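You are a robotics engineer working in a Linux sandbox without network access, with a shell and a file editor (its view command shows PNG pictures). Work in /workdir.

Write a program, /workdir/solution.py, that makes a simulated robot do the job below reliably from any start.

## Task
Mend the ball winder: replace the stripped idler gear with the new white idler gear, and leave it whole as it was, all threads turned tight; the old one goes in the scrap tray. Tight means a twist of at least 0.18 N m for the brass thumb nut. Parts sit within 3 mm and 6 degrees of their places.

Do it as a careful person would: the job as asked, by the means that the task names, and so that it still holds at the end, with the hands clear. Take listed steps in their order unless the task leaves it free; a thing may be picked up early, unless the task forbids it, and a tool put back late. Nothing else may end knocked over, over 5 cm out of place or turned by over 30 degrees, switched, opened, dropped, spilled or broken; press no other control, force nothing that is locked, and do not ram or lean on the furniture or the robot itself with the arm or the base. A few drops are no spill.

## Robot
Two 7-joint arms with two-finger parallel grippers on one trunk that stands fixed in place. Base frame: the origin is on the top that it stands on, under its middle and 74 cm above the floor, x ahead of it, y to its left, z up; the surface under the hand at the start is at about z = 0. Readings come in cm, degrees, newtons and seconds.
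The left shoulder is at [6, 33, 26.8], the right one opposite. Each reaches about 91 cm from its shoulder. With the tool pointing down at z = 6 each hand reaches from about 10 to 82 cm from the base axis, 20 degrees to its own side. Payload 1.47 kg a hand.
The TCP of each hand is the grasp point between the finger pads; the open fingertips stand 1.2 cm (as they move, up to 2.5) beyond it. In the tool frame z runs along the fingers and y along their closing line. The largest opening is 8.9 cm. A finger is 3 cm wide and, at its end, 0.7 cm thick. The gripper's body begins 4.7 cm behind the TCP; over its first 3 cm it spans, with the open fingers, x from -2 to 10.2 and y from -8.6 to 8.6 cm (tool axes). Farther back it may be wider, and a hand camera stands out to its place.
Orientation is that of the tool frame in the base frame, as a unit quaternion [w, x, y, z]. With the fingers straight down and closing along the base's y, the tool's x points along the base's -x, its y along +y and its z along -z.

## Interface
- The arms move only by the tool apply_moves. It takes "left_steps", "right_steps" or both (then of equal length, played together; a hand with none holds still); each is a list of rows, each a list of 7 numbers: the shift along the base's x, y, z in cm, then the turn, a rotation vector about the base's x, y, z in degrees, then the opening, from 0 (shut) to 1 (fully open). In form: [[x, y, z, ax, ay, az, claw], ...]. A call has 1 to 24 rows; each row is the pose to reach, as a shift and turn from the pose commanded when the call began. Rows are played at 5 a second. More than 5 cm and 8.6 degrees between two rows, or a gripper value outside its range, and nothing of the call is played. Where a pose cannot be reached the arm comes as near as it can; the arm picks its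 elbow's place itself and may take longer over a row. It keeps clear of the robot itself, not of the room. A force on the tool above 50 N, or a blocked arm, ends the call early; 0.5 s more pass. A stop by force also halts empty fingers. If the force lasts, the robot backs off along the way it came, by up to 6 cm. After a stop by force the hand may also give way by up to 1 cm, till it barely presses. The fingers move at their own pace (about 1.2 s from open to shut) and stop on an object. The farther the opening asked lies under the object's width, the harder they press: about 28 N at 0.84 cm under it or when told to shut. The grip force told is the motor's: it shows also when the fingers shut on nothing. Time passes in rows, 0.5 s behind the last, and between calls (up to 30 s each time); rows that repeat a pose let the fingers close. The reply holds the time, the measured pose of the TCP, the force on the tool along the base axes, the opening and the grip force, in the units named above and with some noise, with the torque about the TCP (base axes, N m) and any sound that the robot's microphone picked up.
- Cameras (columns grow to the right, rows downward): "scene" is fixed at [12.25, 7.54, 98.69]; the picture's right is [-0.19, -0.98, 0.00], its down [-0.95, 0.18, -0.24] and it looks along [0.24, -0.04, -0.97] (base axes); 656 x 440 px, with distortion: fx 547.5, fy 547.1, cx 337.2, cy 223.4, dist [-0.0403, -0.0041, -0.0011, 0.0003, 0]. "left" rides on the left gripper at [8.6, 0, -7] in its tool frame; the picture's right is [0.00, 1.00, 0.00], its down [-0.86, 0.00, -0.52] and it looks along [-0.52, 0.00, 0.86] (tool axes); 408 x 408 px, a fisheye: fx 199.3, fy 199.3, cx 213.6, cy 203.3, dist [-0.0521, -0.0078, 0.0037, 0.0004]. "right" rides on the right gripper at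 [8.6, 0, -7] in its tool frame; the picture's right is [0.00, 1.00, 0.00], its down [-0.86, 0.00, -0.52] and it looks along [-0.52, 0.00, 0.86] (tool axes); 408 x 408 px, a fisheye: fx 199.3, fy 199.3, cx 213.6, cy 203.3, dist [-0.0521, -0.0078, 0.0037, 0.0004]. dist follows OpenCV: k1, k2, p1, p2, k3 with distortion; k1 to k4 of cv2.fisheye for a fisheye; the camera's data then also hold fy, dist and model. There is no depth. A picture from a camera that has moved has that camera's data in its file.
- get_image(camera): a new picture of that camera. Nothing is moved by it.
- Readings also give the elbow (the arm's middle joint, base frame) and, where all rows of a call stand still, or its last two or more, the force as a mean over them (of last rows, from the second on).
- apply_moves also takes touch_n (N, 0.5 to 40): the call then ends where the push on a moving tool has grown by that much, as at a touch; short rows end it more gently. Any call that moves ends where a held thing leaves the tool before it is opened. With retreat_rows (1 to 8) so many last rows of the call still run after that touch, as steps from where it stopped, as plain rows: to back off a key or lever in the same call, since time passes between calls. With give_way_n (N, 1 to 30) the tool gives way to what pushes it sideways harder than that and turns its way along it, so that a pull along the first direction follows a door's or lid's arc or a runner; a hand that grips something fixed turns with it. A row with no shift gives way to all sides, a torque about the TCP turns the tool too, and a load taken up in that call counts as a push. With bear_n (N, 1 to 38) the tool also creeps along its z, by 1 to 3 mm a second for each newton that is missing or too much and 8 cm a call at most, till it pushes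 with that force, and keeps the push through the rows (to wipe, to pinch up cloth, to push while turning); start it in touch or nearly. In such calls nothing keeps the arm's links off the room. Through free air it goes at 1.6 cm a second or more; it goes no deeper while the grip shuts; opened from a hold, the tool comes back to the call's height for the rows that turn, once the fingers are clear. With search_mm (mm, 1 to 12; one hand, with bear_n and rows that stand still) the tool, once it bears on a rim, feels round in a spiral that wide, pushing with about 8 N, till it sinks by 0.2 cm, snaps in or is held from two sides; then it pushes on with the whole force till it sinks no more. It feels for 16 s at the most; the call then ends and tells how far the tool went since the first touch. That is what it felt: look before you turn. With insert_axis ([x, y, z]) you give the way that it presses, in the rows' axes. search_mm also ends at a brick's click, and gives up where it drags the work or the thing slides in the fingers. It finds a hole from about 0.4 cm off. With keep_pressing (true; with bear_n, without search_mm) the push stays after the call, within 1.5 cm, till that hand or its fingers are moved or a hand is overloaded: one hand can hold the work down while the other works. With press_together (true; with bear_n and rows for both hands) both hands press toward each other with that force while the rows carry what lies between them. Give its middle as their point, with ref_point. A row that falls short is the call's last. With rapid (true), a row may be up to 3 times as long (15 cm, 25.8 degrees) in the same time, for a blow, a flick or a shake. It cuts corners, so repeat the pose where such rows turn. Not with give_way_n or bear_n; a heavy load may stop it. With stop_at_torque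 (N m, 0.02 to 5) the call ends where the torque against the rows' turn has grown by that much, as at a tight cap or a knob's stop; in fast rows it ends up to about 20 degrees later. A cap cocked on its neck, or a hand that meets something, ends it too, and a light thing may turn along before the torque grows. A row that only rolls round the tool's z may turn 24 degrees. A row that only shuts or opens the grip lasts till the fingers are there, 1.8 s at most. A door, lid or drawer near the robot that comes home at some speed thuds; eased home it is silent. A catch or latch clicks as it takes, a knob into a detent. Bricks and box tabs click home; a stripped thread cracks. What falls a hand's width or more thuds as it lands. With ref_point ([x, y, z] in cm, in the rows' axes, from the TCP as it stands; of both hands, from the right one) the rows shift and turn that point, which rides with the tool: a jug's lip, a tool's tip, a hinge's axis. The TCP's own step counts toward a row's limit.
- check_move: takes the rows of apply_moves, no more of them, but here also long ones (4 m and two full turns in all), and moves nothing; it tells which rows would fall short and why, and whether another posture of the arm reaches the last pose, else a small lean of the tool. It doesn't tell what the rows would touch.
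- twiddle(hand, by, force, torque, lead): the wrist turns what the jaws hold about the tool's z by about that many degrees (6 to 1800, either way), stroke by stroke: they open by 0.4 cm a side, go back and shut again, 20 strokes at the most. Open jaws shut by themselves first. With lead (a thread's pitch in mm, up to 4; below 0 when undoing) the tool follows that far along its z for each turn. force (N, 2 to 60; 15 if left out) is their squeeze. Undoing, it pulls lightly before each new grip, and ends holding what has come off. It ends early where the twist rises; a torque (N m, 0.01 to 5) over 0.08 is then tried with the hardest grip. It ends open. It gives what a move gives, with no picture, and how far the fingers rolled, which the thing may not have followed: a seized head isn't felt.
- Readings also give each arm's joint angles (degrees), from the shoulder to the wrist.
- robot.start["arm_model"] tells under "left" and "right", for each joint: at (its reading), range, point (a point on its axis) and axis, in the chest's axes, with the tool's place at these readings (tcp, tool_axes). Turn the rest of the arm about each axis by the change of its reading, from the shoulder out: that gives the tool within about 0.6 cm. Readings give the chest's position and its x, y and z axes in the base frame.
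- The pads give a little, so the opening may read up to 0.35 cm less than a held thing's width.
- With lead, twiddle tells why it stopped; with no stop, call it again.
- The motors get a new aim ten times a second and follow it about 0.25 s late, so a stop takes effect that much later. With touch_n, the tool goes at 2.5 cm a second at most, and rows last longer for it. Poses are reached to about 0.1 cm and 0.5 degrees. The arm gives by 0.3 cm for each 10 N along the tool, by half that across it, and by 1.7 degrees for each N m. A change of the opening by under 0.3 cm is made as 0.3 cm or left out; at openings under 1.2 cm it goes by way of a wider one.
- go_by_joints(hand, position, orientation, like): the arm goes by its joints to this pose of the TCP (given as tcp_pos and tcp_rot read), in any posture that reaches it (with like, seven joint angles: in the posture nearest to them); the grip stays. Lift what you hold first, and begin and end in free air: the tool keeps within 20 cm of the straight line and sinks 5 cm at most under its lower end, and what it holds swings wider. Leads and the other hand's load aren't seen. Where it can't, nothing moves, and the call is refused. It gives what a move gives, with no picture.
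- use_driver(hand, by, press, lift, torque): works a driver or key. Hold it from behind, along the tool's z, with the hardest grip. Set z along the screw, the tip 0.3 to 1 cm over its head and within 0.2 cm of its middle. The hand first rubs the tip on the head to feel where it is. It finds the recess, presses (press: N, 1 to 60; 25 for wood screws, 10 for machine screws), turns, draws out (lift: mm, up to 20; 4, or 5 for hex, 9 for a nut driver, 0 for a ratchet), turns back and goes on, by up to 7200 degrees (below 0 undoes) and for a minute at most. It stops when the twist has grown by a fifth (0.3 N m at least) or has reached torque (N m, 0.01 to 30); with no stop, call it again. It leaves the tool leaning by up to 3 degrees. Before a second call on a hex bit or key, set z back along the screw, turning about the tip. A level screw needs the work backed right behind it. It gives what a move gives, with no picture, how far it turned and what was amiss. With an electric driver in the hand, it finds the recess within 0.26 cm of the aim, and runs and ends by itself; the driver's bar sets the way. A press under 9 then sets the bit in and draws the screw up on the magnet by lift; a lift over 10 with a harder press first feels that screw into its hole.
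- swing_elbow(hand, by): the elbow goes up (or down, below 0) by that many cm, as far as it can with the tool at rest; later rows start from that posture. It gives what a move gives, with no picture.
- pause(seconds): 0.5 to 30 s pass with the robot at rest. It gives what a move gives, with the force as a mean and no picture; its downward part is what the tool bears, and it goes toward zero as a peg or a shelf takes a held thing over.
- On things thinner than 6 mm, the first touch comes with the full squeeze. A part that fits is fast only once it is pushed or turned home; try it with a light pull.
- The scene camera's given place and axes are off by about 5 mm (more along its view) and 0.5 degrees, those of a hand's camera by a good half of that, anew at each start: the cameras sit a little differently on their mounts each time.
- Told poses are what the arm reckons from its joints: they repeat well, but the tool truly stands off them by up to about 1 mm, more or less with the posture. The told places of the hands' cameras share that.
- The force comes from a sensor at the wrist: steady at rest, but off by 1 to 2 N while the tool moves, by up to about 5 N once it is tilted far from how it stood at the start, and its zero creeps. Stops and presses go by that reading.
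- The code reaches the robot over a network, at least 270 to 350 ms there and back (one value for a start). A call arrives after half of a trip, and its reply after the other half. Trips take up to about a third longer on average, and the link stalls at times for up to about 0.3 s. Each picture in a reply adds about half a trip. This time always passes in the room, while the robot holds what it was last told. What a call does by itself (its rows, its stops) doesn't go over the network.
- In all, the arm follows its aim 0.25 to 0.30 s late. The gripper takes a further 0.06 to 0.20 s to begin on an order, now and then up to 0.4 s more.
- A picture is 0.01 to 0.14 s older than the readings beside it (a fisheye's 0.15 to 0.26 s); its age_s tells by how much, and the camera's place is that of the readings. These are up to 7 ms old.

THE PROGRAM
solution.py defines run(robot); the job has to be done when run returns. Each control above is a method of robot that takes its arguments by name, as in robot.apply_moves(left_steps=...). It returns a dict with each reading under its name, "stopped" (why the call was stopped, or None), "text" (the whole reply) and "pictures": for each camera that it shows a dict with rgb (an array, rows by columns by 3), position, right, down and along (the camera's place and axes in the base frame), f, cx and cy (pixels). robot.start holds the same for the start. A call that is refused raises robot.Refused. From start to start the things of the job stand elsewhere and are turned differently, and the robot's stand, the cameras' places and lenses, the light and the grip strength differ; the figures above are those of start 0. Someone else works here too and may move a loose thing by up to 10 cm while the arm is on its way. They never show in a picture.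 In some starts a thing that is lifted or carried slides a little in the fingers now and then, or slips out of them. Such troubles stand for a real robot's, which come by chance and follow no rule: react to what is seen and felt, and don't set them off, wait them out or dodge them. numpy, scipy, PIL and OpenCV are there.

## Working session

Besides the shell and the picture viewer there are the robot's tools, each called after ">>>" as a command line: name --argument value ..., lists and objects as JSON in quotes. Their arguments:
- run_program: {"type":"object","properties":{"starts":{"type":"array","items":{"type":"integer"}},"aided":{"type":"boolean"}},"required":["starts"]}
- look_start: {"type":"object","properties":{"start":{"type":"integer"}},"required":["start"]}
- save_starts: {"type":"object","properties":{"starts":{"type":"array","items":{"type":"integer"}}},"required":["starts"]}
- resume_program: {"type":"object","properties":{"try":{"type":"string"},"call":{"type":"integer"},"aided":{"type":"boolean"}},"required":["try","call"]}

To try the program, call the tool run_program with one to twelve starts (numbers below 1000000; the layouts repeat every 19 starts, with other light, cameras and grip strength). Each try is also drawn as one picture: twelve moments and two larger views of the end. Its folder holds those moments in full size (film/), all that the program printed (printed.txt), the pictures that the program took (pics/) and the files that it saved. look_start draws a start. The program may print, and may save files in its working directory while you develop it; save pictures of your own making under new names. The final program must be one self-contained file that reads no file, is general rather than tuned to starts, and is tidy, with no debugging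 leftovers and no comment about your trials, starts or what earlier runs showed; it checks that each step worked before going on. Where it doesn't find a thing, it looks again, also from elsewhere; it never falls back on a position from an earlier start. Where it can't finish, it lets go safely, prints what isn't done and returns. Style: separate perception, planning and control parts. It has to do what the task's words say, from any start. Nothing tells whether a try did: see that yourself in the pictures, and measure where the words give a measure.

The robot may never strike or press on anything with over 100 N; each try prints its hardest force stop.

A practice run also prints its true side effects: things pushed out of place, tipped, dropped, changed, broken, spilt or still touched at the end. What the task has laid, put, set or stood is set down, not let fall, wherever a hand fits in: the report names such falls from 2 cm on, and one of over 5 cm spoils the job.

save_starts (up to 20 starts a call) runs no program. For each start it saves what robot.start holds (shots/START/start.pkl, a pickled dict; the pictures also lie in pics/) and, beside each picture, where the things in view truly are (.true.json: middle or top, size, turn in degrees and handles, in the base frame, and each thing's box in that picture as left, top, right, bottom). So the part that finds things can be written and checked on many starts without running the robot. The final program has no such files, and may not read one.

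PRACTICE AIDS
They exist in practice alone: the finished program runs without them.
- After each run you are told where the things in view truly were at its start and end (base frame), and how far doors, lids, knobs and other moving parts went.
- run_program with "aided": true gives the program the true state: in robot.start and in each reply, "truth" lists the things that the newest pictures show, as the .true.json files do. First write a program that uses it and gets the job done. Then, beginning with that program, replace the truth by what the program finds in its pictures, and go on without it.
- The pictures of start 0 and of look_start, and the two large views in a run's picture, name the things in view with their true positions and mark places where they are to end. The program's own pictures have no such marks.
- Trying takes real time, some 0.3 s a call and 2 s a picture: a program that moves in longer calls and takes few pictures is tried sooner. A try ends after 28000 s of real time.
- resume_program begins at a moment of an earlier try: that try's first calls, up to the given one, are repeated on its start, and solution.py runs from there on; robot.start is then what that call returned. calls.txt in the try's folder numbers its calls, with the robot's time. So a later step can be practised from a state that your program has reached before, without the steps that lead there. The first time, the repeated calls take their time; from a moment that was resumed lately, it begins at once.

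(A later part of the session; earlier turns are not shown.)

```bash
cd /workdir && cat src/50_plan.py src/55_planner.py
```

```text
# ----------------------------------------------------------------------------
# Planning: the hand and the room it needs
# ----------------------------------------------------------------------------

GRIPPER_BODY = Block(-2, 10.2, -8.6, 8.6, -9, -4.7)
WRIST = (Round(-30, -9, 5.5), Round(-30, -21, 6, x=-7.6))
LEANS = np.arange(-40, 61, 5)
LONGEST_DROP = 0.7
HEAD_OVER = 105.0  # the tilt beyond which a part laid on its side may tip onto its head


@dataclass
class Grasp:
    """Where the tool closes, on what width and from what opening. A plain one serves for fitting the part."""
    tool: Pose
    width: float
    gap: float
    plain: bool = True


@functools.cache
def hand_cloud(opening, spacing=0.9):
    """Points all through the hand, in the tool frame."""
    fingers = [fill(solid, spacing) for solid in hand_solids(opening)[1:]]
    return np.concatenate([*fingers, fill(GRIPPER_BODY, 0.9), *(fill(solid, 1.5) for solid in WRIST)])


@functools.cache
def hand_corners(opening):
    return Body((*hand_solids(opening)[1:], GRIPPER_BODY, *WRIST), Pose()).corners()


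class Terrain:
    """The height of the given points over each spot of the table, widened by a margin."""
    CELL = 0.25
    CORNER = np.array([-20.0, -110.0])
    SHAPE = (480, 880)

    def __init__(self, clouds, margin):
        heights = np.full(self.SHAPE, -99.0, np.float32)
        for cloud in clouds:
            np.maximum.at(heights, self.cells(cloud), cloud[:, 2])
        size = 2 * round(margin / self.CELL) + 1
        self.heights = cv2.dilate(heights, cv2.getStructuringElement(cv2.MORPH_ELLIPSE, (size, size)))

    def cells(self, points):
        index = np.round((points[:, :2] - self.CORNER) / self.CELL).astype(int)
        return tuple(np.clip(index, 0, np.array(self.SHAPE) - 1).T)

    def bare(self, points):
        """Which of the points have nothing over or under them."""
        return self.heights[self.cells(points)] < -90

    def clearance(self, points):
        """How far the points stay above it."""
        return float(np.min(points[:, 2] - self.heights[self.cells(points)]))


def between(start, end, turn, share):
    """A pose on the straight way from start to end, on which the tool turns so far about the vertical."""
    rest = rotation_vector(about_z(-turn) @ end.R @ start.R.T)
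    return Pose(start.p + share * (end.p - start.p), about_z(share * turn) @ rotation(share * rest) @ start.R)


def swept(points, shift):
    return np.concatenate([points + share * shift for share in np.linspace(0, 1, 12)])


def swept_angle(start, end, turn):
    return math.hypot(turn, norm(rotation_vector(about_z(-turn) @ end.R @ start.R.T)))


def effort(start, end):
    return norm(end.p - start.p) + 0.1 * abs(wrap(end.facing - start.facing))


def alike(a, b, distance=1.5, angle=20):
    """Whether two poses lie close together, seen from above."""
    return norm((a.p - b.p)[:2]) < distance and norm(rotation_vector(a.R @ b.R.T)) < angle


@dataclass
class Pinch:
    """A line along which the jaws can close, and the points at which each may meet the part."""
    line: np.ndarray
    contacts: np.ndarray
    cost: float = 0.0

    @property
    def middle(self):
        return self.contacts.mean(axis=(0, 1))

    @property
    def across(self):
        return np.diff(self.contacts.mean(axis=1), axis=0)[0]

    @property
    def width(self):
        return round(abs(float(self.across @ self.line)), 1)

    def bites(self, tool, shifts):
        """How far inside the edges of the pads the contacts lie, for each shift of the tool along its axes."""
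        x, _, z = np.moveaxis(tool.inverse()(self.contacts) - shifts[:, None, None], -1, 0)
        return np.minimum(1.5 - np.abs(x), fingertip(self.width) - z).max(axis=2).min(axis=1)


def outer_pinch(points, line, cost):
    """The pinch on the outermost of the points, between which the part may yet turn."""
    along = points @ line
    sides = along < along.min() + 0.05, along > along.max() - 0.05
    return Pinch(line, np.array([[points[side].mean(axis=0)] for side in sides]), cost)


def pinches(part):
    """The ways in which the jaws can close on a part as it lies."""
    pose = part.pose
    band = np.linspace(*part.band, 5)[:, None] * pose.R[:, 2]

    def square(middle, line):
        return Pinch(line, np.array([middle + band + side * part.width / 2 * line for side in (-1, 1)]))

    if part.solids is COVER:
        sections = [pose([(x, y, z) for y in (-2.7, 2.7) for z in (0, 1.55)]) for x in span(6, 2)]
        return [*(square(pose([x, 0, 0]), pose.R[:, 1]) for x in span(6, 2)),
                *(outer_pinch(section, pose.R @ rotation([roll, 0, 0])[:, 1], 20)
                  for section in sections for roll in (-24, -16, -8, 8, 16, 24))]
    level = [about_z(turn)[:, 0] for turn in range(0, 180, 15)]
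    if 15 < pose.tilt < 165:
        lines = [rotation(pose.R[:, 2] * turn) @ unit(np.cross(UP, pose.R[:, 2])) for turn in span(20, 20)]
    else:
        lines = [pose.R @ line for line in level]
    found = [square(pose.p, line) for line in lines]
    if part.solids is CRANK:
        ends = pose([[(1.58, 0, z) for z in (1.6, 1.9, 2.2)], [(-4.37, y, 2.07) for y in (-0.3, 0, 0.3)]])
        found += [Pinch(pose.R @ about_z(turn)[:, 0], ends, 10) for turn in span(10, 10)]
    lines = level + [pose.R[:, 2]] * (60 < pose.tilt < 120)
    outer = [outer_pinch(part.body.corners(), line, 200) for line in lines]
    return found + [pinch for pinch in outer if pinch.width > 0.85 * norm(pinch.across)]


def stances(part, grip, width, shifts):
    """The leans of the tool with which it may bring a held part down to a floor.

    Gives the leans, and their costs and the tool's heights for each shift of the tool against the part.
    A part that cannot be stood up is best laid on its side, from where the next grip can stand it up.
    """
    axis = grip.R[:, 2]
    leans = np.r_[np.clip(math.degrees(math.atan2(axis[0], -axis[2])), LEANS[0], LEANS[-1]), LEANS]
    ups = np.c_[np.sin(np.radians(leans)), np.zeros(len(leans)), -np.cos(np.radians(leans))]
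    tilts = np.degrees(np.arccos(np.clip(ups @ axis, -1, 1)))
    depths = shifts @ ups.T - (np.r_[part.shape.at(grip).corners(), [grip.p]] @ ups.T).min(axis=0)
    drops = np.maximum(0.1 - (hand_corners(width) @ ups.T).min(axis=0) - depths, 0)
    lying = 100 + np.abs(tilts - 90) + 5 * np.maximum(tilts - HEAD_OVER, 0)
    costs = np.where(tilts < part.steady, tilts, lying) + 20 * drops + 0.2 * np.abs(leans)
    return leans, np.where(drops < LONGEST_DROP, costs, np.inf), depths + drops


# ----------------------------------------------------------------------------
# Planning: grips, places and ways
# ----------------------------------------------------------------------------

WRIST_BEHIND, WRIST_ASIDE = 24.7, 7.6
ARM_SPAN = (14.5, 62.0)
WRIST_ROOM = 135.0
TRUNK_FRONT = 16.0
SHOULDER_ROOM = 21.0
OTHER_SHOULDER_ROOM = 25.0
BACKDROP_HEIGHT = 28.0


class Planner:
    """Plans for the hand at one shoulder."""

    def __init__(self, scene, shoulder):
        self.scene = scene
        self.shoulder = shoulder

    # Reach and room

    def bearing(self, point):
        return heading(point - self.shoulder)

    def distance(self, point):
        return norm((point - self.shoulder)[:2])

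    def reaches(self, tool, slack=0.0):
        """Whether the arm can hold the tool there; with slack, it may come that much nearer to the robot itself."""
        axis = tool.R[:, 2]
        wrist = tool.p - WRIST_BEHIND * axis
        way = wrist - self.shoulder
        along = way @ axis
        stretch = math.hypot(along, norm(way - along * axis) - WRIST_ASIDE)
        return (ARM_SPAN[0] < stretch < ARM_SPAN[1] and min(tool.p[0], wrist[0]) + slack > TRUNK_FRONT
                and self.distance(wrist) + slack > SHOULDER_ROOM
                and self.distance(wrist * (1, -1, 1)) > OTHER_SHOULDER_ROOM
                and abs(wrap(tool.facing - self.bearing(tool.p))) < WRIST_ROOM)

    def covers(self, point):
        """Whether the hand can work from above at a point."""
        return all(self.reaches(Pose(at_height(point, z), downward(self.bearing(point)))) for z in (3.5, 14))

    def backdrop(self):
        """A wall for the leaflet and whatever else stands behind the board."""
        board = self.scene.board.pose
        if board is None:
            return np.zeros((0, 3))
        x, y = np.meshgrid(span(45, 0.4), BOARD[0].y1 + np.arange(1, 15, 0.4))
        return board(np.c_[x.ravel(), y.ravel(), np.full(x.size, BACKDROP_HEIGHT)])

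    def terrain(self, margin, *without, extra=()):
        bodies = [*(thing.bulk for thing in self.scene.things(*without)), *extra]
        return Terrain([*(body.cloud() for body in bodies), self.backdrop()], margin)

    def travel_height(self, start, end, turn, opening, held=None, grip=None):
        """The least height of the TCP at which hand and load pass over everything."""
        cloud = hand_cloud(round(opening, 1))
        if held:
            cloud = np.r_[cloud, held.shape.at(grip).cloud(0.8)]
        terrain = self.terrain(1.0, held)
        count = 2 + int(norm(end.p - start.p) + swept_angle(start, end, turn) / 5)
        clouds = [between(start, end, turn, share).level_with(0)(cloud) for share in np.linspace(0, 1, count)]
        return 1.0 + max(max(-terrain.clearance(points), BOARD_TOP + 0.5 - points[:, 2].min()) for points in clouds)

    def lookout(self, point, facing, height):
        """The pose nearest to one over the point that the hand can take."""
        wall, cloud = Terrain([self.backdrop()], 1.5), hand_cloud(FULL_OPENING)
        for spot in nearest_first(Pose(point), 60, 60, 2, point):
            bearing = self.bearing(spot)
            aside = np.clip(wrap(facing - bearing), 10 - WRIST_ROOM, WRIST_ROOM - 10)
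            tool = Pose(at_height(spot, height), downward(bearing + aside))
            if self.reaches(tool) and wall.clearance(tool(cloud)) > 0:
                return tool
        return self.home()

    def home(self):
        """A pose in free air straight ahead of the shoulder."""
        return Pose(at_height(self.shoulder + (27, 0, 0), 33), downward(0))

    def resting(self):
        """A pose out of the other hand's way."""
        point = np.array([30.0, math.copysign(55, self.shoulder[1]), 33.0])
        return Pose(point, downward(self.bearing(point)))

    # Grips

    def side(self, part):
        """Which way round the plain grip takes a part, so that the wrist has room at its seat."""
        return 0 if abs(wrap(self.scene.seat_of(part).yaw - self.bearing(self.scene.base.pose.p))) < 100 else 180

    def plain_tool(self, part, pose):
        return Pose(pose.p + part.hold * UP, downward(pose.yaw + self.side(part)))

    def grip_on(self, part, tool):
        """The pose of a held part in the tool frame; a round one counts as turned with the tool."""
        grip = tool.inverse() @ part.pose
        return grip if part.period else grip @ Pose(R=about_z(heading(grip.R[1]) + 90 + self.side(part)))

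    def grasp(self, part):
        """The plain grip on a standing part, or None if it lies over or there is no room for the hand."""
        if part.seated:
            return Grasp(self.plain_tool(part, part.pose), part.width, part.gap)
        if part.pose.tilt > 8:
            return None
        along = self.scene.seat_of(part).yaw
        yaws = [part.pose.yaw] if part.period else [along + turn for turn in outwards(180, 15)]
        tools = [self.plain_tool(part, Pose(part.pose.p, about_z(yaw))) for yaw in yaws]
        for margin, gap in ((1.0, part.gap), (0.5, part.gap), (0.25, part.width + 1.0)):
            terrain = self.terrain(margin, part)
            for tool in filter(self.reaches, tools):
                if terrain.clearance(tool(hand_cloud(gap, 0.45))) > 0.1:
                    return Grasp(tool, part.width, gap)
        return None

    def slanted_grasps(self, part):
        """Grips on a part as it lies, one for each attitude of the tool; those that stand it up best come first."""
        shifts = np.array([(x, 0, z) for x in span(1.8, 0.3) for z in np.arange(-0.3, 2.2, 0.15)])
        options = []
        for pinch, sense, lean in itertools.product(pinches(part), (1, -1), LEANS):
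            line, width = sense * pinch.line, pinch.width
            down = unit(line * line[2] - UP)
            attitude = np.c_[np.cross(line, down), line, down] @ rotation([0, lean, 0])
            tool = Pose(pinch.middle - fingertip(width) * attitude[:, 2], attitude)
            if not self.reaches(tool, slack=7):
                continue
            corners = tool(np.r_[hand_corners(width), hand_corners(width + 1.2)])
            room = np.min(corners[:, 2] - self.scene.floor(corners, -0.5)) + shifts @ attitude[2]
            bites = pinch.bites(tool, shifts)
            costs = stances(part, tool.inverse() @ part.pose, width, shifts)[1].min(axis=1)
            costs += pinch.cost + 0.3 * abs(lean) + 20 * abs(line[2]) - 40 * np.minimum(bites, 1.1)
            costs += 4 * np.linalg.norm(tool(shifts + fingertip(width) * UP) - part.pose([0, 0, part.waist]), axis=1)
            usable = (room > 0.15) & (bites > 0.35) & np.isfinite(costs)
            options += [(cost, tool, shift, width) for cost, shift in zip(costs[usable], shifts[usable])]
        terrain, used = self.terrain(0.25, part), set()
        passed = np.concatenate([part.body.cloud(0.6) - depth * UP for depth in (0, 0.8, 1.6, 3, 5)])
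        for _, unshifted, shift, width in sorted(options, key=lambda option: option[0]):
            tool, gap = unshifted @ Pose(shift), width + 1.2
            if (unshifted not in used and terrain.clearance(tool(hand_cloud(gap, 0.45))) > 0.15
                    and not Body(hand_solids(gap), tool).holds(passed, 0.15).any()):
                used.add(unshifted)
                yield Grasp(tool, width, gap, plain=False)

    def dragging(self, part):
        """The shut fingers on top of a hemmed-in part and the shift that draws it into the open, or None."""
        cloud, hand = part.body.cloud(0.4), hand_cloud(0, 0.45)
        top = cloud[cloud[:, 2] > cloud[:, 2].max() - 0.1].mean(axis=0)
        tight, wide = (self.terrain(margin, part) for margin in (0.25, 2.5))
        tools = [Pose(top + fingertip(0) * UP, downward(self.bearing(top) + turn)) for turn in outwards(120, 30)]
        for shift in nearest_first(Pose(), 9, 9, 1, np.zeros(3)):
            moved = cloud + shift
            if (norm(shift) > 2 and wide.bare(moved).all() and self.scene.on_board(moved, 1).all()
                    and tight.clearance(swept(cloud + 0.8 * unit(shift), shift)) > -0.3):
                for tool in filter(self.reaches, tools):
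                    if tight.clearance(swept(tool(hand), shift)) > 0.1:
                        return tool, shift
        return None

    def obstacle(self, part):
        """A loose part that is in the way of this one or of the hand at its seat."""
        seat = self.scene.seat_of(part)
        cloud = np.r_[self.plain_tool(part, seat)(hand_cloud(part.gap)), part.shape.at(seat).cloud(0.8)]
        others = self.scene.loose_parts(part)
        return next((other for other in others if Terrain([other.body.cloud()], 0.5).clearance(cloud) < 0.2), None)

    # Places

    def scrapping(self, part, grip):
        """The tool's pose that stands the held part on the floor of the tray, or None."""
        floor = Pose(self.scene.tray.pose.p + TRAY_FLOOR * UP, self.scene.seat_of(part).R)
        terrain, cloud = self.terrain(0.5, part, self.scene.tray), hand_cloud(part.gap)
        tools = (floor.upright(turn) @ grip.inverse() for turn in outwards(180, 30))
        return next((tool for tool in tools if self.reaches(tool) and terrain.clearance(tool(cloud)) > 0.2), None)

    def parkings(self, part, grip, grasp, near, taker):
        """Poses of the tool that leave the held part where the taker can get it again; the best first."""
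        cover, base = self.scene.cover, self.scene.base.pose
        if cover.seated:
            plain = self.grasp(cover)
            cover_grip = self.grip_on(cover, plain.tool)
            for tool in itertools.islice(self.free_places(cover, cover_grip, plain, base.p, self, held=part), 1):
                yield from self.free_places(part, grip, grasp, near, taker, kept=[(cover, tool @ cover_grip)])
        yield from self.free_places(part, grip, grasp, near, taker)

    def free_places(self, part, grip, grasp, near, taker, held=None, kept=()):
        """The nearest free spot of the board for each attitude of the tool; kept are places saved for others."""
        scene = self.scene
        extra = [other.shape.at(pose) for other, pose in kept]
        tight, wide = (self.terrain(margin, part, held, extra=extra) for margin in (1.0, 2.5))
        visits = [*kept, *((other, other.pose) for other in scene.loose_parts(part, held)),
                  *((other, scene.seat_of(other)) for other in (scene.cover, scene.new_gear)),
                  (scene.old_gear, scene.tray.pose)]
        hands = [self.plain_tool(other, pose if other.period else Pose(pose.p, scene.base.pose.R))
                 (hand_cloud(other.gap)) for other, pose in visits]
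        ceiling = Terrain([cloud * (1, 1, -1) for cloud in hands], 1.5)
        own, hand, present = part.shape.cloud(0.8), hand_cloud(grasp.gap), part.pose @ grip.inverse()

        def suits(tool):
            pose = tool @ grip
            cloud = pose(own)
            if not (self.reaches(tool) and scene.on_board(cloud, 1.5).all() and wide.bare(cloud).all()):
                return False
            if pose.tilt < part.steady:
                later = [taker.plain_tool(part, pose.upright())]
            else:
                later = [Pose(tool.p, downward(tool.facing, lean)) for lean in (-35, 60)]
            return (ceiling.clearance(cloud * (1, 1, -1)) > 0.5 and all(map(taker.reaches, later))
                    and all(tight.clearance(visit(hand)) > 0.5 for visit in (tool, *later)))

        spots = nearest_first(scene.base.pose, 32, 20, 1, near)
        spots = spots[scene.on_board(spots, 2.5) & wide.bare(spots)]
        along = self.plain_tool(part, scene.seat_of(part)).facing
        leans, (costs,), (heights,) = stances(part, grip, grasp.width, np.zeros((1, 3)))

        def nearest(lean, height):
            for turn in (0, 90, -90, 45, -45, 180):
                attitude = downward((along if grasp.plain else present.facing) + turn, lean)
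                offset = at_height(attitude @ grip.p, -BOARD_TOP - height)
                tools = (Pose(at_height(spot, 0) - offset, attitude) for spot in spots)
                yield from itertools.islice(filter(suits, tools), 1)

        for _, lean, height in sorted(option for option in zip(costs, leans, heights) if option[0] < np.inf):
            found = nearest(lean, height)
            yield from found if grasp.plain else sorted(found, key=lambda tool: effort(present, tool))
```

View /workdir/tmp/v43.png

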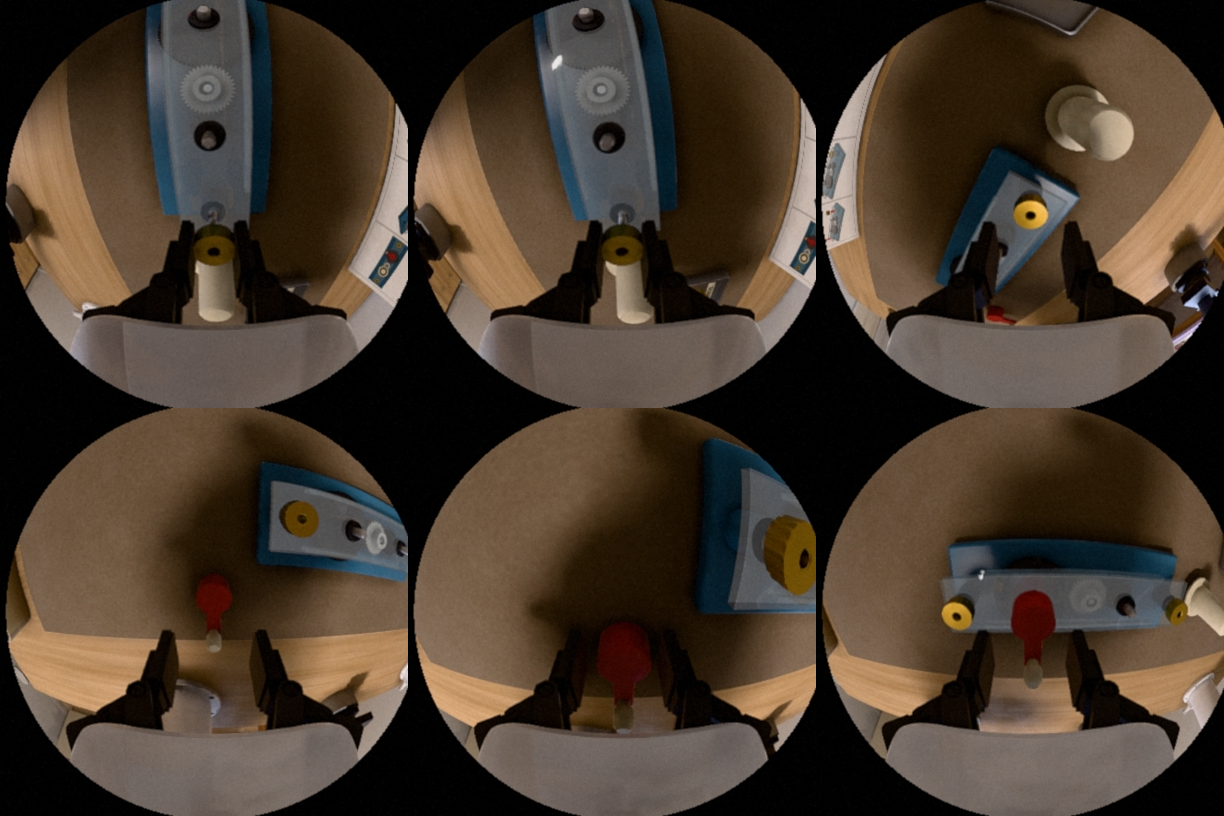

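```bash
cd /workdir && awk '/== fitting the nut by the cone/{p=1} /== fitting the crank/{if(p) exit} p' runs/026_start43/log.txt | grep -v settle | cut -c1-185 | awk 'NR>=31 && NR<=63'; cat src/60_arm.py src/65_hand.py
```

```text
#359 l t=691 2 [0.   0.   0.   0.   0.   0.   0.41]  p=[35.5   1.84  8.61] f=179.4 tl=0.3 F=[ 0.  -0.3 -0.2] T=0.01 o=3.6 j7=-124 
#360 l t=695 11 [ -0.    -0.     0.    -1.03  -0.51 255.95   0.41]  p=[35.5   1.97  8.42] f=76.1 tl=0.8 F=[ 0.6 -0.3 -0.2] T=0.00 o=3.6 j7=127 
#361 l t=696 1 [ 0.05 -0.07  0.2  -0.15  0.75 -0.    0.41]  p=[35.55  1.98  8.62] f=75.9 tl=0.3 F=[ 0.3 -0.1 -0.1] T=0.00 o=3.6 j7=125 
#362 l t=697 2 [0. 0. 0. 0. 0. 0. 0.]  p=[35.58  1.97  8.63] f=75.9 tl=0.3 F=[ 1.6 -0.6  0. ] T=0.00 o=2.56 j7=125 
#363 l t=700 11 [  -0.     -0.     -0.07   -0.51   -1.06 -262.9     0.  ] {'stop_at_torque': 0.1} p=[35.45  1.86  8.58] f=172.8 tl=0.3 F=[-2.3 -0.3  1.4] T=0.00 o=2.56 j7=-132 
#364 l t=702 2 [0.   0.   0.   0.   0.   0.   0.41]  p=[35.55  1.92  8.54] f=172.8 tl=0.3 F=[ 0.1 -0.6  0.3] T=0.01 o=3.64 j7=-132 
#365 l t=705 12 [  0.    -0.     0.     1.58  -0.1  263.75   0.41]  p=[35.56  1.93  8.58] f=76.9 tl=0.5 F=[ 0.4 -0.6  0. ] T=0.00 o=3.64 j7=126 
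#366 l t=706 1 [-0.01 -0.03 -0.04  0.11 -0.5  -0.    0.41]  p=[35.53  1.89  8.57] f=76.7 tl=0.2 F=[ 0.2  0.1 -0.2] T=0.02 o=3.64 j7=127 
#367 l t=708 2 [0. 0. 0. 0. 0. 0. 0.]  p=[35.53  1.9   8.58] f=76.7 tl=0.2 F=[-0.1 -0.1  0.2] T=0.03 o=2.6 j7=126 
#368 l t=711 11 [   0.      0.     -0.07    0.09    0.74 -262.9     0.  ] {'stop_at_torque': 0.1} p=[35.48  1.87  8.49] f=173.3 tl=0.2 F=[-2.2 -2.   1.6] T=0.03 o=2.6 j7=-131 
#369 l t=713 2 [0.   0.   0.   0.   0.   0.   0.41]  p=[35.57  1.93  8.44] f=173.9 tl=0.1 F=[ 0.5 -0.6  0.5] T=0.01 o=3.56 j7=-131 
#370 l t=716 11 [ -0.     0.     0.    -0.52   0.03 262.25   0.41]  p=[35.57  1.89  8.5 ] f=76.2 tl=0.0 F=[ 0.3 -0.4  0.3] T=0.01 o=3.56 j7=126 
#371 l t=717 1 [-0.02  0.01 -0.03  0.    0.    0.    0.41]  p=[35.56  1.88  8.5 ] f=75.9 tl=0.0 F=[ 0.3 -0.6  0.3] T=0.01 o=3.56 j7=126 
#372 l t=718 2 [0. 0. 0. 0. 0. 0. 0.]  p=[35.56  1.88  8.5 ] f=75.9 tl=0.0 F=[ 0.2 -0.3  0.5] T=0.01 o=2.56 j7=126 
#373 l t=722 11 [   0.      0.     -0.07    0.      0.   -262.9     0.  ] {'stop_at_torque': 0.1} p=[35.52  1.85  8.42] f=172.5 tl=0.1 F=[ 1.3 -3.3  0.3] T=0.04 o=2.56 j7=-132 
#374 l t=724 2 [0.   0.   0.   0.   0.   0.   0.41]  p=[35.56  1.89  8.36] f=173.1 tl=0.1 F=[ 0.5 -0.5  0.2] T=0.01 o=3.56 j7=-131 
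#375 l t=727 11 [  0.    -0.     0.     0.52  -0.03 262.35   0.41]  p=[35.5   1.88  8.43] f=75.7 tl=0.4 F=[ 0.1 -0.7  0.2] T=0.01 o=3.56 j7=125 
#376 l t=728 1 [ 0.05  0.02 -0.03  0.3  -0.2  -0.    0.41]  p=[35.65  1.95  8.32] f=75.4 tl=0.2 F=[ 0.2 -0.2  0.1] T=-0.01 o=3.56 j7=125 
#377 l t=730 2 [0. 0. 0. 0. 0. 0. 0.]  p=[35.59  1.95  8.31] f=75.3 tl=0.3 F=[-2.4  0.2  0.3] T=-0.02 o=2.52 j7=125 
#378 l t=734 11 [  -0.      0.     -0.07   -0.23    1.15 -262.9     0.  ] {'stop_at_torque': 0.1} p=[35.56  1.86  8.22] f=172.3 tl=0.4 F=[-1.2 -3.6  0.2] T=0.02 o=2.4 j7=-131 
#379 l t=736 2 [0.   0.   0.   0.   0.   0.   0.41]  p=[35.62  1.92  8.25] f=172.3 tl=0.5 F=[-0.1 -0.5  0.1] T=0.01 o=3.6 j7=-131 
#380 l t=739 11 [  0.    -0.     0.     0.91  -2.17 262.84   0.41]  p=[35.58  1.93  8.3 ] f=75.5 tl=0.2 F=[ 0.2 -0.4  0.2] T=0.01 o=3.6 j7=125 
#381 l t=740 1 [-0.03 -0.03  0.02 -0.02 -0.16 -0.    0.41]  p=[35.56  1.93  8.27] f=75.1 tl=0.2 F=[ 0.  -0.5  0.2] T=0.01 o=3.6 j7=125 
#382 l t=742 2 [0. 0. 0. 0. 0. 0. 0.]  p=[35.56  1.93  8.28] f=75.1 tl=0.2 F=[ 0.3 -0.5  0.4] T=0.00 o=2.48 j7=125 
#383 l t=745 11 [  -0.      0.     -0.07   -0.74    0.1  -262.9     0.  ] {'stop_at_torque': 0.1} p=[35.52  1.87  8.19] f=172.5 tl=0.4 F=[ 0.2 -1.6  0.2] T=-0.01 o=2.44 j7=-131 
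#384 l t=747 2 [0.   0.   0.   0.   0.   0.   0.41]  p=[35.52  1.87  8.18] f=172.7 tl=0.4 F=[-0.1 -0.3  0.3] T=0.01 o=3.6 j7=-131 
#385 l t=750 11 [  0.    -0.     0.     1.51  -1.15 262.74   0.41]  p=[35.58  1.88  8.24] f=75.7 tl=0.6 F=[ 0.2 -0.6 -0.1] T=-0.01 o=3.6 j7=125 
#386 l t=751 1 [-0.03  0.02  0.01 -0.31 -0.53  0.    0.41]  p=[35.5   1.89  8.22] f=75.4 tl=0.1 F=[-0.2 -0.4  0.4] T=0.00 o=3.6 j7=125 
#387 l t=753 2 [0. 0. 0. 0. 0. 0. 0.]  p=[35.54  1.88  8.23] f=75.4 tl=0.1 F=[ 1.4 -1.1  0.3] T=0.02 o=2.52 j7=125 
#388 l t=756 11 [  -0.      0.     -0.07   -0.32    0.42 -262.9     0.  ] {'stop_at_torque': 0.1} p=[35.48  1.88  8.16] f=172.1 tl=0.1 F=[ 0.3 -3.2  0.1] T=0.03 o=2.52 j7=-132 
#389 l t=757 2 [0.   0.   0.   0.   0.   0.   0.41]  p=[35.48  1.93  8.14] f=172.2 tl=0.2 F=[-0.2 -0.7  0.1] T=0.00 o=3.6 j7=-132 
#390 l t=761 12 [  0.    -0.     0.     0.49  -0.56 263.15   0.41]  p=[35.49  1.92  8.16] f=75.5 tl=0.1 F=[-0.1 -0.4  0. ] T=-0.01 o=3.6 j7=125 
#391 l t=762 1 [ 0.06 -0.02  0.02  0.07 -0.09 -0.    0.41]  p=[35.61  1.9   8.13] f=75.5 tl=0.1 F=[-0.1 -0.2 -0.3] T=0.00 o=3.6 j7=125 
# ----------------------------------------------------------------------------
# Control: one arm
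# ----------------------------------------------------------------------------

ROWS_PER_CALL = 20
TURN_PER_ROW = 8.0
ROLL_PER_ROW = 23.9


class Setback(Exception):
    """A step did not work and may be tried again."""


class OutOfReach(Setback):
    """The arm has come to the end of a joint, or up against the robot itself."""


def step_between(start, end):
    return np.r_[end.p - start.p, rotation_vector(end.R @ start.R.T)]


class Arm:
    """Moves of one arm, by poses in the base frame."""

    def __init__(self, robot, side):
        self.robot, self.side = robot, side
        self.reply, self.stuck = robot.start, False
        self.posture = [*self.reading("joint angles")[:6].tolist(), 0.0]
        self.claw = min(1.0, self.opening / FULL_OPENING)
        model = robot.start["arm_model"][side]
        self.shoulder = np.array(model["point"][0], float) + robot.start["chest position"]
        self.wrist_sense = -np.sign(np.dot(model["axis"][6], model["tool_axes"][2]))

    def reading(self, name):
        return np.array(self.reply[f"{self.side}_{name}"], float)

    @property
    def pose(self):
        return Pose(self.reading("tcp_pos"), Rotation.from_quat(np.roll(self.reading("tcp_rot"), -1)).as_matrix())

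    @property
    def opening(self):
        return float(self.reading("opening"))

    @property
    def wrist(self):
        """The last joint's angle, counted as the tool turns about the vertical."""
        return self.wrist_sense * self.reading("joint angles")[6]

    def heard(self, sound):
        return any(line.startswith("heard") and sound in line for line in self.reply["text"].splitlines())

    def view(self, mount, picture=None):
        picture = picture or self.robot.get_image(camera=self.side)["pictures"][self.side]
        return View(picture, Body(hand_solids(round(self.opening, 1)), self.pose), mount)

    def rows(self, steps):
        return {f"{self.side}_steps": [[*map(float, step), self.claw] for step in steps]}

    def can_reach(self, target):
        """Whether the arm gets to the target by way of a pose above it."""
        steps = [step_between(self.pose, pose) for pose in (target.raised(9), target)]
        return "short" not in self.robot.check_move(**self.rows(steps))["text"]

    def play(self, steps, **options):
        """Plays rows of a shift and a turn. Tells whether they ran to their end."""
        self.reply = self.robot.apply_moves(**self.rows(steps), **options)
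        self.stuck = any(words in self.reply["text"] for words in ("out of reach", "arm near the robot"))
        if self.stuck:
            raise OutOfReach("the hand cannot reach its aim")
        return not self.reply["stopped"]

    def turn_to(self, target):
        """The turn about the vertical that brings the tool to the target and keeps the wrist in range."""
        swing = wrap(heading(target.p - self.shoulder) - heading(self.pose.p - self.shoulder))
        turn = wrap(target.facing - self.pose.facing)
        return min((turn - 360, turn, turn + 360), key=lambda way: abs(self.wrist + way - swing))

    def move(self, target, pace=4.0, turn=None, **options):
        """Goes straight to the target at pace cm a row. Tells whether it got there."""
        start = self.pose
        turn = wrap(target.facing - start.facing) if turn is None else turn
        count = max(1, math.ceil(max(norm(target.p - start.p) / pace, swept_angle(start, target, turn) / TURN_PER_ROW)))
        poses = [between(start, target, turn, i / count) for i in range(count + 1)]
        for first in range(0, count, ROWS_PER_CALL):
            origin, *rest = poses[first:first + 1 + ROWS_PER_CALL]
            if not self.play([step_between(origin, pose) for pose in rest], **options):
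                return False
        return True

    def screw(self, angle, rise=0.0, **options):
        """Turns the tool about its own axis, counter-clockwise from above, while it rises."""
        count = max(1, math.ceil(abs(angle) / ROLL_PER_ROW))
        axis = -self.pose.R[:, 2]
        return self.play([np.r_[axis * rise, axis * angle] * (i + 1) / count for i in range(count)], **options)

    def stay(self, rows, **options):
        return self.play([np.zeros(6)] * rows, **options)

    def aim_opening(self, opening):
        """The fingers go there with the next move."""
        self.claw = min(1.0, opening / FULL_OPENING)

    def set_opening(self, opening):
        self.aim_opening(opening)
        self.stay(2)

    def twiddle(self, **options):
        self.reply = self.robot.twiddle(hand=self.side, **options)
        self.aim_opening(self.opening)

    def unfold(self, target):
        """Goes to the target by its joints, into the posture in which it began."""
        orientation = np.roll(Rotation.from_matrix(target.R).as_quat(), 1)
        self.stuck = False
        self.reply = self.robot.go_by_joints(hand=self.side, position=target.p.tolist(),
                                             orientation=orientation.tolist(), like=self.posture)

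    def right_elbow(self):
        """Brings an elbow that has strayed to one side back over the arm, where the wrist has most room."""
        across = unit(np.cross(UP, self.pose.p - self.shoulder))
        if self.pose.tilt > 170 and abs(across @ (self.reading("elbow") - self.shoulder)) > 17:
            self.reply = self.robot.swing_elbow(hand=self.side, by=25)


# ----------------------------------------------------------------------------
# Control: a hand that looks, takes and puts down
# ----------------------------------------------------------------------------

LOOK_HEIGHT = 12.0
SURVEY_HEIGHT = 18.5
CLEAR_HEIGHT = 28.0


class Hand:
    """One arm with its camera, and what it holds."""

    def __init__(self, arm, scene):
        self.arm, self.scene = arm, scene
        self.planner = Planner(scene, arm.shoulder)
        self.mount, self.oriented = None, False
        self.held = self.grasp = self.grip = None
        self.misses = []

    # Moving

    def check_hold(self):
        part = self.held
        if part:
            part.pose = self.arm.pose @ self.grip
            if self.arm.opening < 0.8:
                self.held, part.lost, part.pose = None, True, part.pose.level_with(BOARD_TOP)
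                raise Setback(f"the {part.name} slipped out of the fingers")

    def move(self, target, **options):
        try:
            arrived = self.arm.move(target, **options)
        except OutOfReach:
            self.misses.append(target)
            raise
        if not arrived and self.held:
            self.arm.stay(4)
        self.check_hold()
        if not arrived and "touch_n" not in options:
            self.oriented = False
            raise Setback("the hand was stopped on its way")
        return arrived

    def feel_to(self, target, pace=0.3, force=3.0):
        """Moves gently till the target or a touch. Tells whether it got there."""
        return self.move(target, pace=pace, touch_n=force)

    def bear(self, force, rows, **options):
        self.arm.stay(rows, bear_n=force, **options)
        self.check_hold()

    def rise(self, height):
        if self.arm.pose.p[2] < height - 0.2:
            self.move(self.arm.pose.level_with(height), pace=1.5)

    def travel(self, target):
        """Goes towards the target; on a longer way the tool stays upright."""
        start = self.arm.pose
        if not alike(start, target, 4.0):
            for end in (start, target):
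                if end.tilt < 170:
                    self.pass_over(self.planner.lookout(end.p, end.facing, max(end.p[2], LOOK_HEIGHT)))
        self.pass_over(target)

    def pass_over(self, target):
        """Goes to the target, or as far down towards it as is safe unseen, over all that is in the way."""
        arm = self.arm
        turn = arm.turn_to(target)
        opening = max(arm.opening, arm.claw * FULL_OPENING)
        height = self.planner.travel_height(arm.pose, target, turn, opening, self.held, self.grip)
        self.rise(height)
        arm.right_elbow()
        self.move(target.level_with(max(height, target.p[2])), pace=3.0, turn=turn)
        arm.right_elbow()
        height = max(self.planner.travel_height(target, target, 0, opening, self.held, self.grip), target.p[2])
        if arm.pose.p[2] > height + 0.3:
            self.move(target.level_with(height), pace=1.5)

    def get_free(self):
        """Opens fingers that are shut but carry nothing, and brings an arm that is stuck back into free air."""
        arm = self.arm
        stuck = arm.stuck
        if not self.held and not arm.claw:
            arm.set_opening(arm.opening + 1.6)
        if stuck:
            home = self.planner.home()
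            for distance in (0, 4, 4):
                with contextlib.suppress(OutOfReach):
                    self.feel_to(arm.pose.shifted(distance * unit(home.p - arm.pose.p)), pace=0.5)
                    self.rise(CLEAR_HEIGHT)
                if arm.pose.p[2] > SURVEY_HEIGHT - 2:
                    return arm.unfold(home)

    def untried(self, tool):
        return not any(alike(tool, miss, 3.0, 12) for miss in self.misses)

    def rest(self):
        target = self.planner.resting()
        if not alike(self.arm.pose, target):
            self.rise(SURVEY_HEIGHT)
            self.travel(target)

    # Looking

    def look(self):
        self.check_hold()
        view = self.arm.view(self.mount or Pose())
        self.scene.judge_light(view)
        return view

    def look_at(self, point, facing, height=SURVEY_HEIGHT):
        if not self.held:
            self.arm.aim_opening(FULL_OPENING)
        with contextlib.suppress(OutOfReach):
            self.travel(self.planner.lookout(point, facing, height))
        return self.look()

    def look_round(self, point, height, ahead=None, aside=120):
        """Views of a point from three sides."""
        ahead = self.planner.bearing(point) if ahead is None else ahead
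        first = math.copysign(aside, self.arm.wrist)
        return [self.look_at(point, ahead + turn, height) for turn in (first, 0, -first)]

    def survey(self):
        """Measures the winder from three sides, and with it the place of the camera."""
        scene, base = self.scene, self.scene.base.pose
        self.rise(SURVEY_HEIGHT)
        ahead = min((base.yaw - 90, base.yaw + 90), key=lambda way: abs(wrap(way - self.planner.bearing(base.p))))
        views = self.look_round(base.p, SURVEY_HEIGHT, ahead, 90)
        if not scene.survey(views):
            scene.find_winder(views)
            raise Setback("the winder does not look as it should")
        self.mount, self.oriented = self.mount or views[0].mount, True
        for view in views:
            scene.track_all(view, self.held)
        return views

    def follow(self, thing, view):
        """Measures a thing anew; one that is not to be seen near its place counts as lost."""
        if thing in self.scene.winder():
            if not self.scene.follow_winder(view):
                self.oriented = False
                raise Setback("the winder is not where it stood")
        elif not self.scene.track(thing, view):
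            thing.lost = True
            raise Setback(f"the {thing.name} is not where it stood")

    def doubt(self, part):
        """Has a part looked for from all sides before it is tried again."""
        if part.seated:
            self.oriented = False
        else:
            part.lost = True

    def find_standing(self, thing, spot):
        """Looks from two sides for a thing that stands on the board near a spot."""
        return any(self.scene.search(thing, self.look_at(spot, self.planner.bearing(spot) + turn), spot, 22)
                   for turn in (70, -70))

    def find_fallen(self, part, spot):
        """Looks for a part that may lie any way up near a spot."""
        self.rise(SURVEY_HEIGHT)
        wide_views = self.look_round(spot, SURVEY_HEIGHT)
        size = np.ptp(part.shape.corners(), axis=0)[1:].max()
        for patch in self.scene.patches(part, wide_views, spot)[:3]:
            near_views = self.look_round(patch, max(LOOK_HEIGHT - 1, patch[2] + size / 2 + 5))
            if self.scene.locate(part, patch, wide_views, near_views):
                for view in wide_views:
                    self.scene.track_all(view, part)
                return True
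        return False

    # Taking

    def reach_from_above(self, part, grasp):
        """Brings the open fingers round a standing part, measuring it on the way."""
        arm, planner = self.arm, self.planner
        for trial in range(4):
            hover = grasp.tool
            arm.aim_opening(grasp.gap)
            self.travel(hover.level_with(max(LOOK_HEIGHT, hover.p[2] + 4)))
            view = self.look()
            self.follow(part, view)
            self.scene.track_all(view, part)
            grasp = planner.grasp(part)
            if not grasp:
                raise Setback(f"there is no room for the fingers at the {part.name}")
            if not alike(grasp.tool, hover):
                continue
            arm.aim_opening(grasp.gap)
            self.move(grasp.tool.level_with(arm.pose.p[2]))
            seen = part.pose
            if self.feel_to(grasp.tool, pace=0.5, force=4.0) and (self.sees_between_fingers(part) or trial > 1):
                self.move(Pose(part.pose.p + part.hold * UP, about_z(part.pose.yaw - seen.yaw) @ grasp.tool.R))
                return grasp
            self.rise(grasp.tool.p[2] + 5)
        self.doubt(part)
        raise Setback(f"the fingers do not get round the {part.name}")

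    def sees_between_fingers(self, part):
        return self.scene.follow_winder(self.look()) if part.seated else self.scene.confirm(part, self.look())

    def reach_aslant(self, part):
        """Brings the open fingers round a part that lies over or stands in a tight place."""
        self.straighten(part.pose.p)
        untried = (grasp for grasp in self.planner.slanted_grasps(part) if self.untried(grasp.tool))
        grasp = next((grasp for grasp in itertools.islice(untried, 60) if self.arm.can_reach(grasp.tool)), None)
        if not grasp:
            self.misses, part.lost = [], True
            self.drag(part)
            raise Setback(f"the fingers cannot get at the {part.name} where it lay")
        self.misses.append(grasp.tool)
        self.arm.aim_opening(grasp.gap)
        self.travel(grasp.tool.raised(2.0))
        if not self.feel_to(grasp.tool, pace=0.15, force=4.0):
            self.rise(grasp.tool.p[2] + 5)
            part.lost = True
            raise Setback(f"the fingers do not get round the {part.name}")
        return grasp

    def drag(self, part):
        """Draws a part into the open with the tips of the shut fingers, if there is a way."""
        way = self.planner.dragging(part)
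        if way:
            tool, shift = way
            self.arm.set_opening(0)
            self.travel(tool.raised(1.0))
            if not self.feel_to(tool.raised(-0.6), pace=0.1, force=2.0):
                self.move(self.arm.pose.shifted(shift), pace=0.4, bear_n=3)
            self.rise(LOOK_HEIGHT)

    def straighten(self, point):
        """Stands the tool upright over a point, with the wrist in the middle of its range."""
        self.travel(self.planner.lookout(point, self.planner.bearing(point), LOOK_HEIGHT))

    def close_on(self, part, grasp):
        self.arm.set_opening(0)
        excess = self.arm.opening - grasp.width
        if excess > 0.45 or excess < (-0.45 if grasp.plain else -0.45 * grasp.width):
            self.arm.set_opening(grasp.gap)
            self.doubt(part)
            raise Setback(f"the fingers missed the {part.name}")

    def take_hold(self, part, grasp):
        self.held, self.grasp, self.grip = part, grasp, self.planner.grip_on(part, self.arm.pose)
        self.misses = []
        part.seated = False
        self.check_hold()

    def lift_out(self):
        """Draws the held part straight up, till it is clear of its pins or of what it lay on."""
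        part, scene, start = self.held, self.scene, self.arm.pose
        on_pins = scene.on_pins(part)
        height = scene.seat_of(part).p[2] + part.entry - part.pose.p[2] if on_pins else 1.0
        if not self.feel_to(start.raised(height), force=14):
            self.move(start, pace=0.5)
            part.seated, part.lost = on_pins, not on_pins
            scene.put_winder(scene.base.pose)
            self.release()
            raise Setback(f"the {part.name} does not come off")

    # Putting down

    def check_grip(self, view):
        self.held.pose = self.scene.pose_in_hand(self.held, view)
        self.grip = self.arm.pose.inverse() @ self.held.pose

    def release(self):
        self.held = None
        self.arm.set_opening(self.grasp.width + (1.6 if self.grasp.plain else 1.2))
        self.move(self.arm.pose.raised(4.0), pace=1.0)

    def set_down(self, plan, holder=None):
        """Sets the held part down where plan() puts the tool, after a look at the place."""
        part, tool = self.held, plan()
        for _ in range(5):
            if not tool:
                break
            hover = tool
            self.travel(hover.raised(3.0))
            view = self.look()
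            self.check_grip(view)
            if holder:
                self.follow(holder, view)
            self.scene.track_all(view, part, holder)
            tool = plan()
            if tool and alike(tool, hover):
                return self.lower(tool)
        raise Setback(f"there is no room for the {part.name}")

    def lower(self, tool):
        part = self.held
        self.move(tool.level_with(self.arm.pose.p[2]))
        self.feel_to(tool.raised(0.6), pace=0.5)
        pace = 0.2 if self.grasp.plain else 0.09
        amiss = self.feel_to(tool.raised(-1.2), pace=pace) or self.arm.pose.p[2] > tool.p[2] + 1.5
        if amiss and len(self.misses) < 2:
            self.misses.append(tool)
            self.rise(self.arm.pose.p[2] + 3)
            self.oriented = False
            raise Setback(f"the {part.name} did not meet its place")
        part.pose = tool @ self.grip
        self.release()

    def park(self, taker=None):
        """Leaves the held part on a free spot of the board. Tells whether it was seen standing there."""
        part, planner, taker = self.held, self.planner, (taker or self).planner
        if not self.grasp.plain:
            self.straighten(part.pose.p)

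        def plan():
            tools = planner.parkings(part, self.grip, self.grasp, part.pose.p, taker)
            return next((tool for tool in itertools.islice(tools, 40)
                         if self.untried(tool) and (self.grasp.plain or self.arm.can_reach(tool))), None)

        self.set_down(plan)
        part.lost, self.misses = True, []
        if self.grasp.plain:
            part.pose = part.pose.upright().level_with(BOARD_TOP)
            part.lost = not self.scene.confirm(part, self.look())
        else:
            self.straighten(part.pose.p)
        if part.lost:
            self.find_fallen(part, part.pose.p)
        return not part.lost and part.pose.tilt < 1
```

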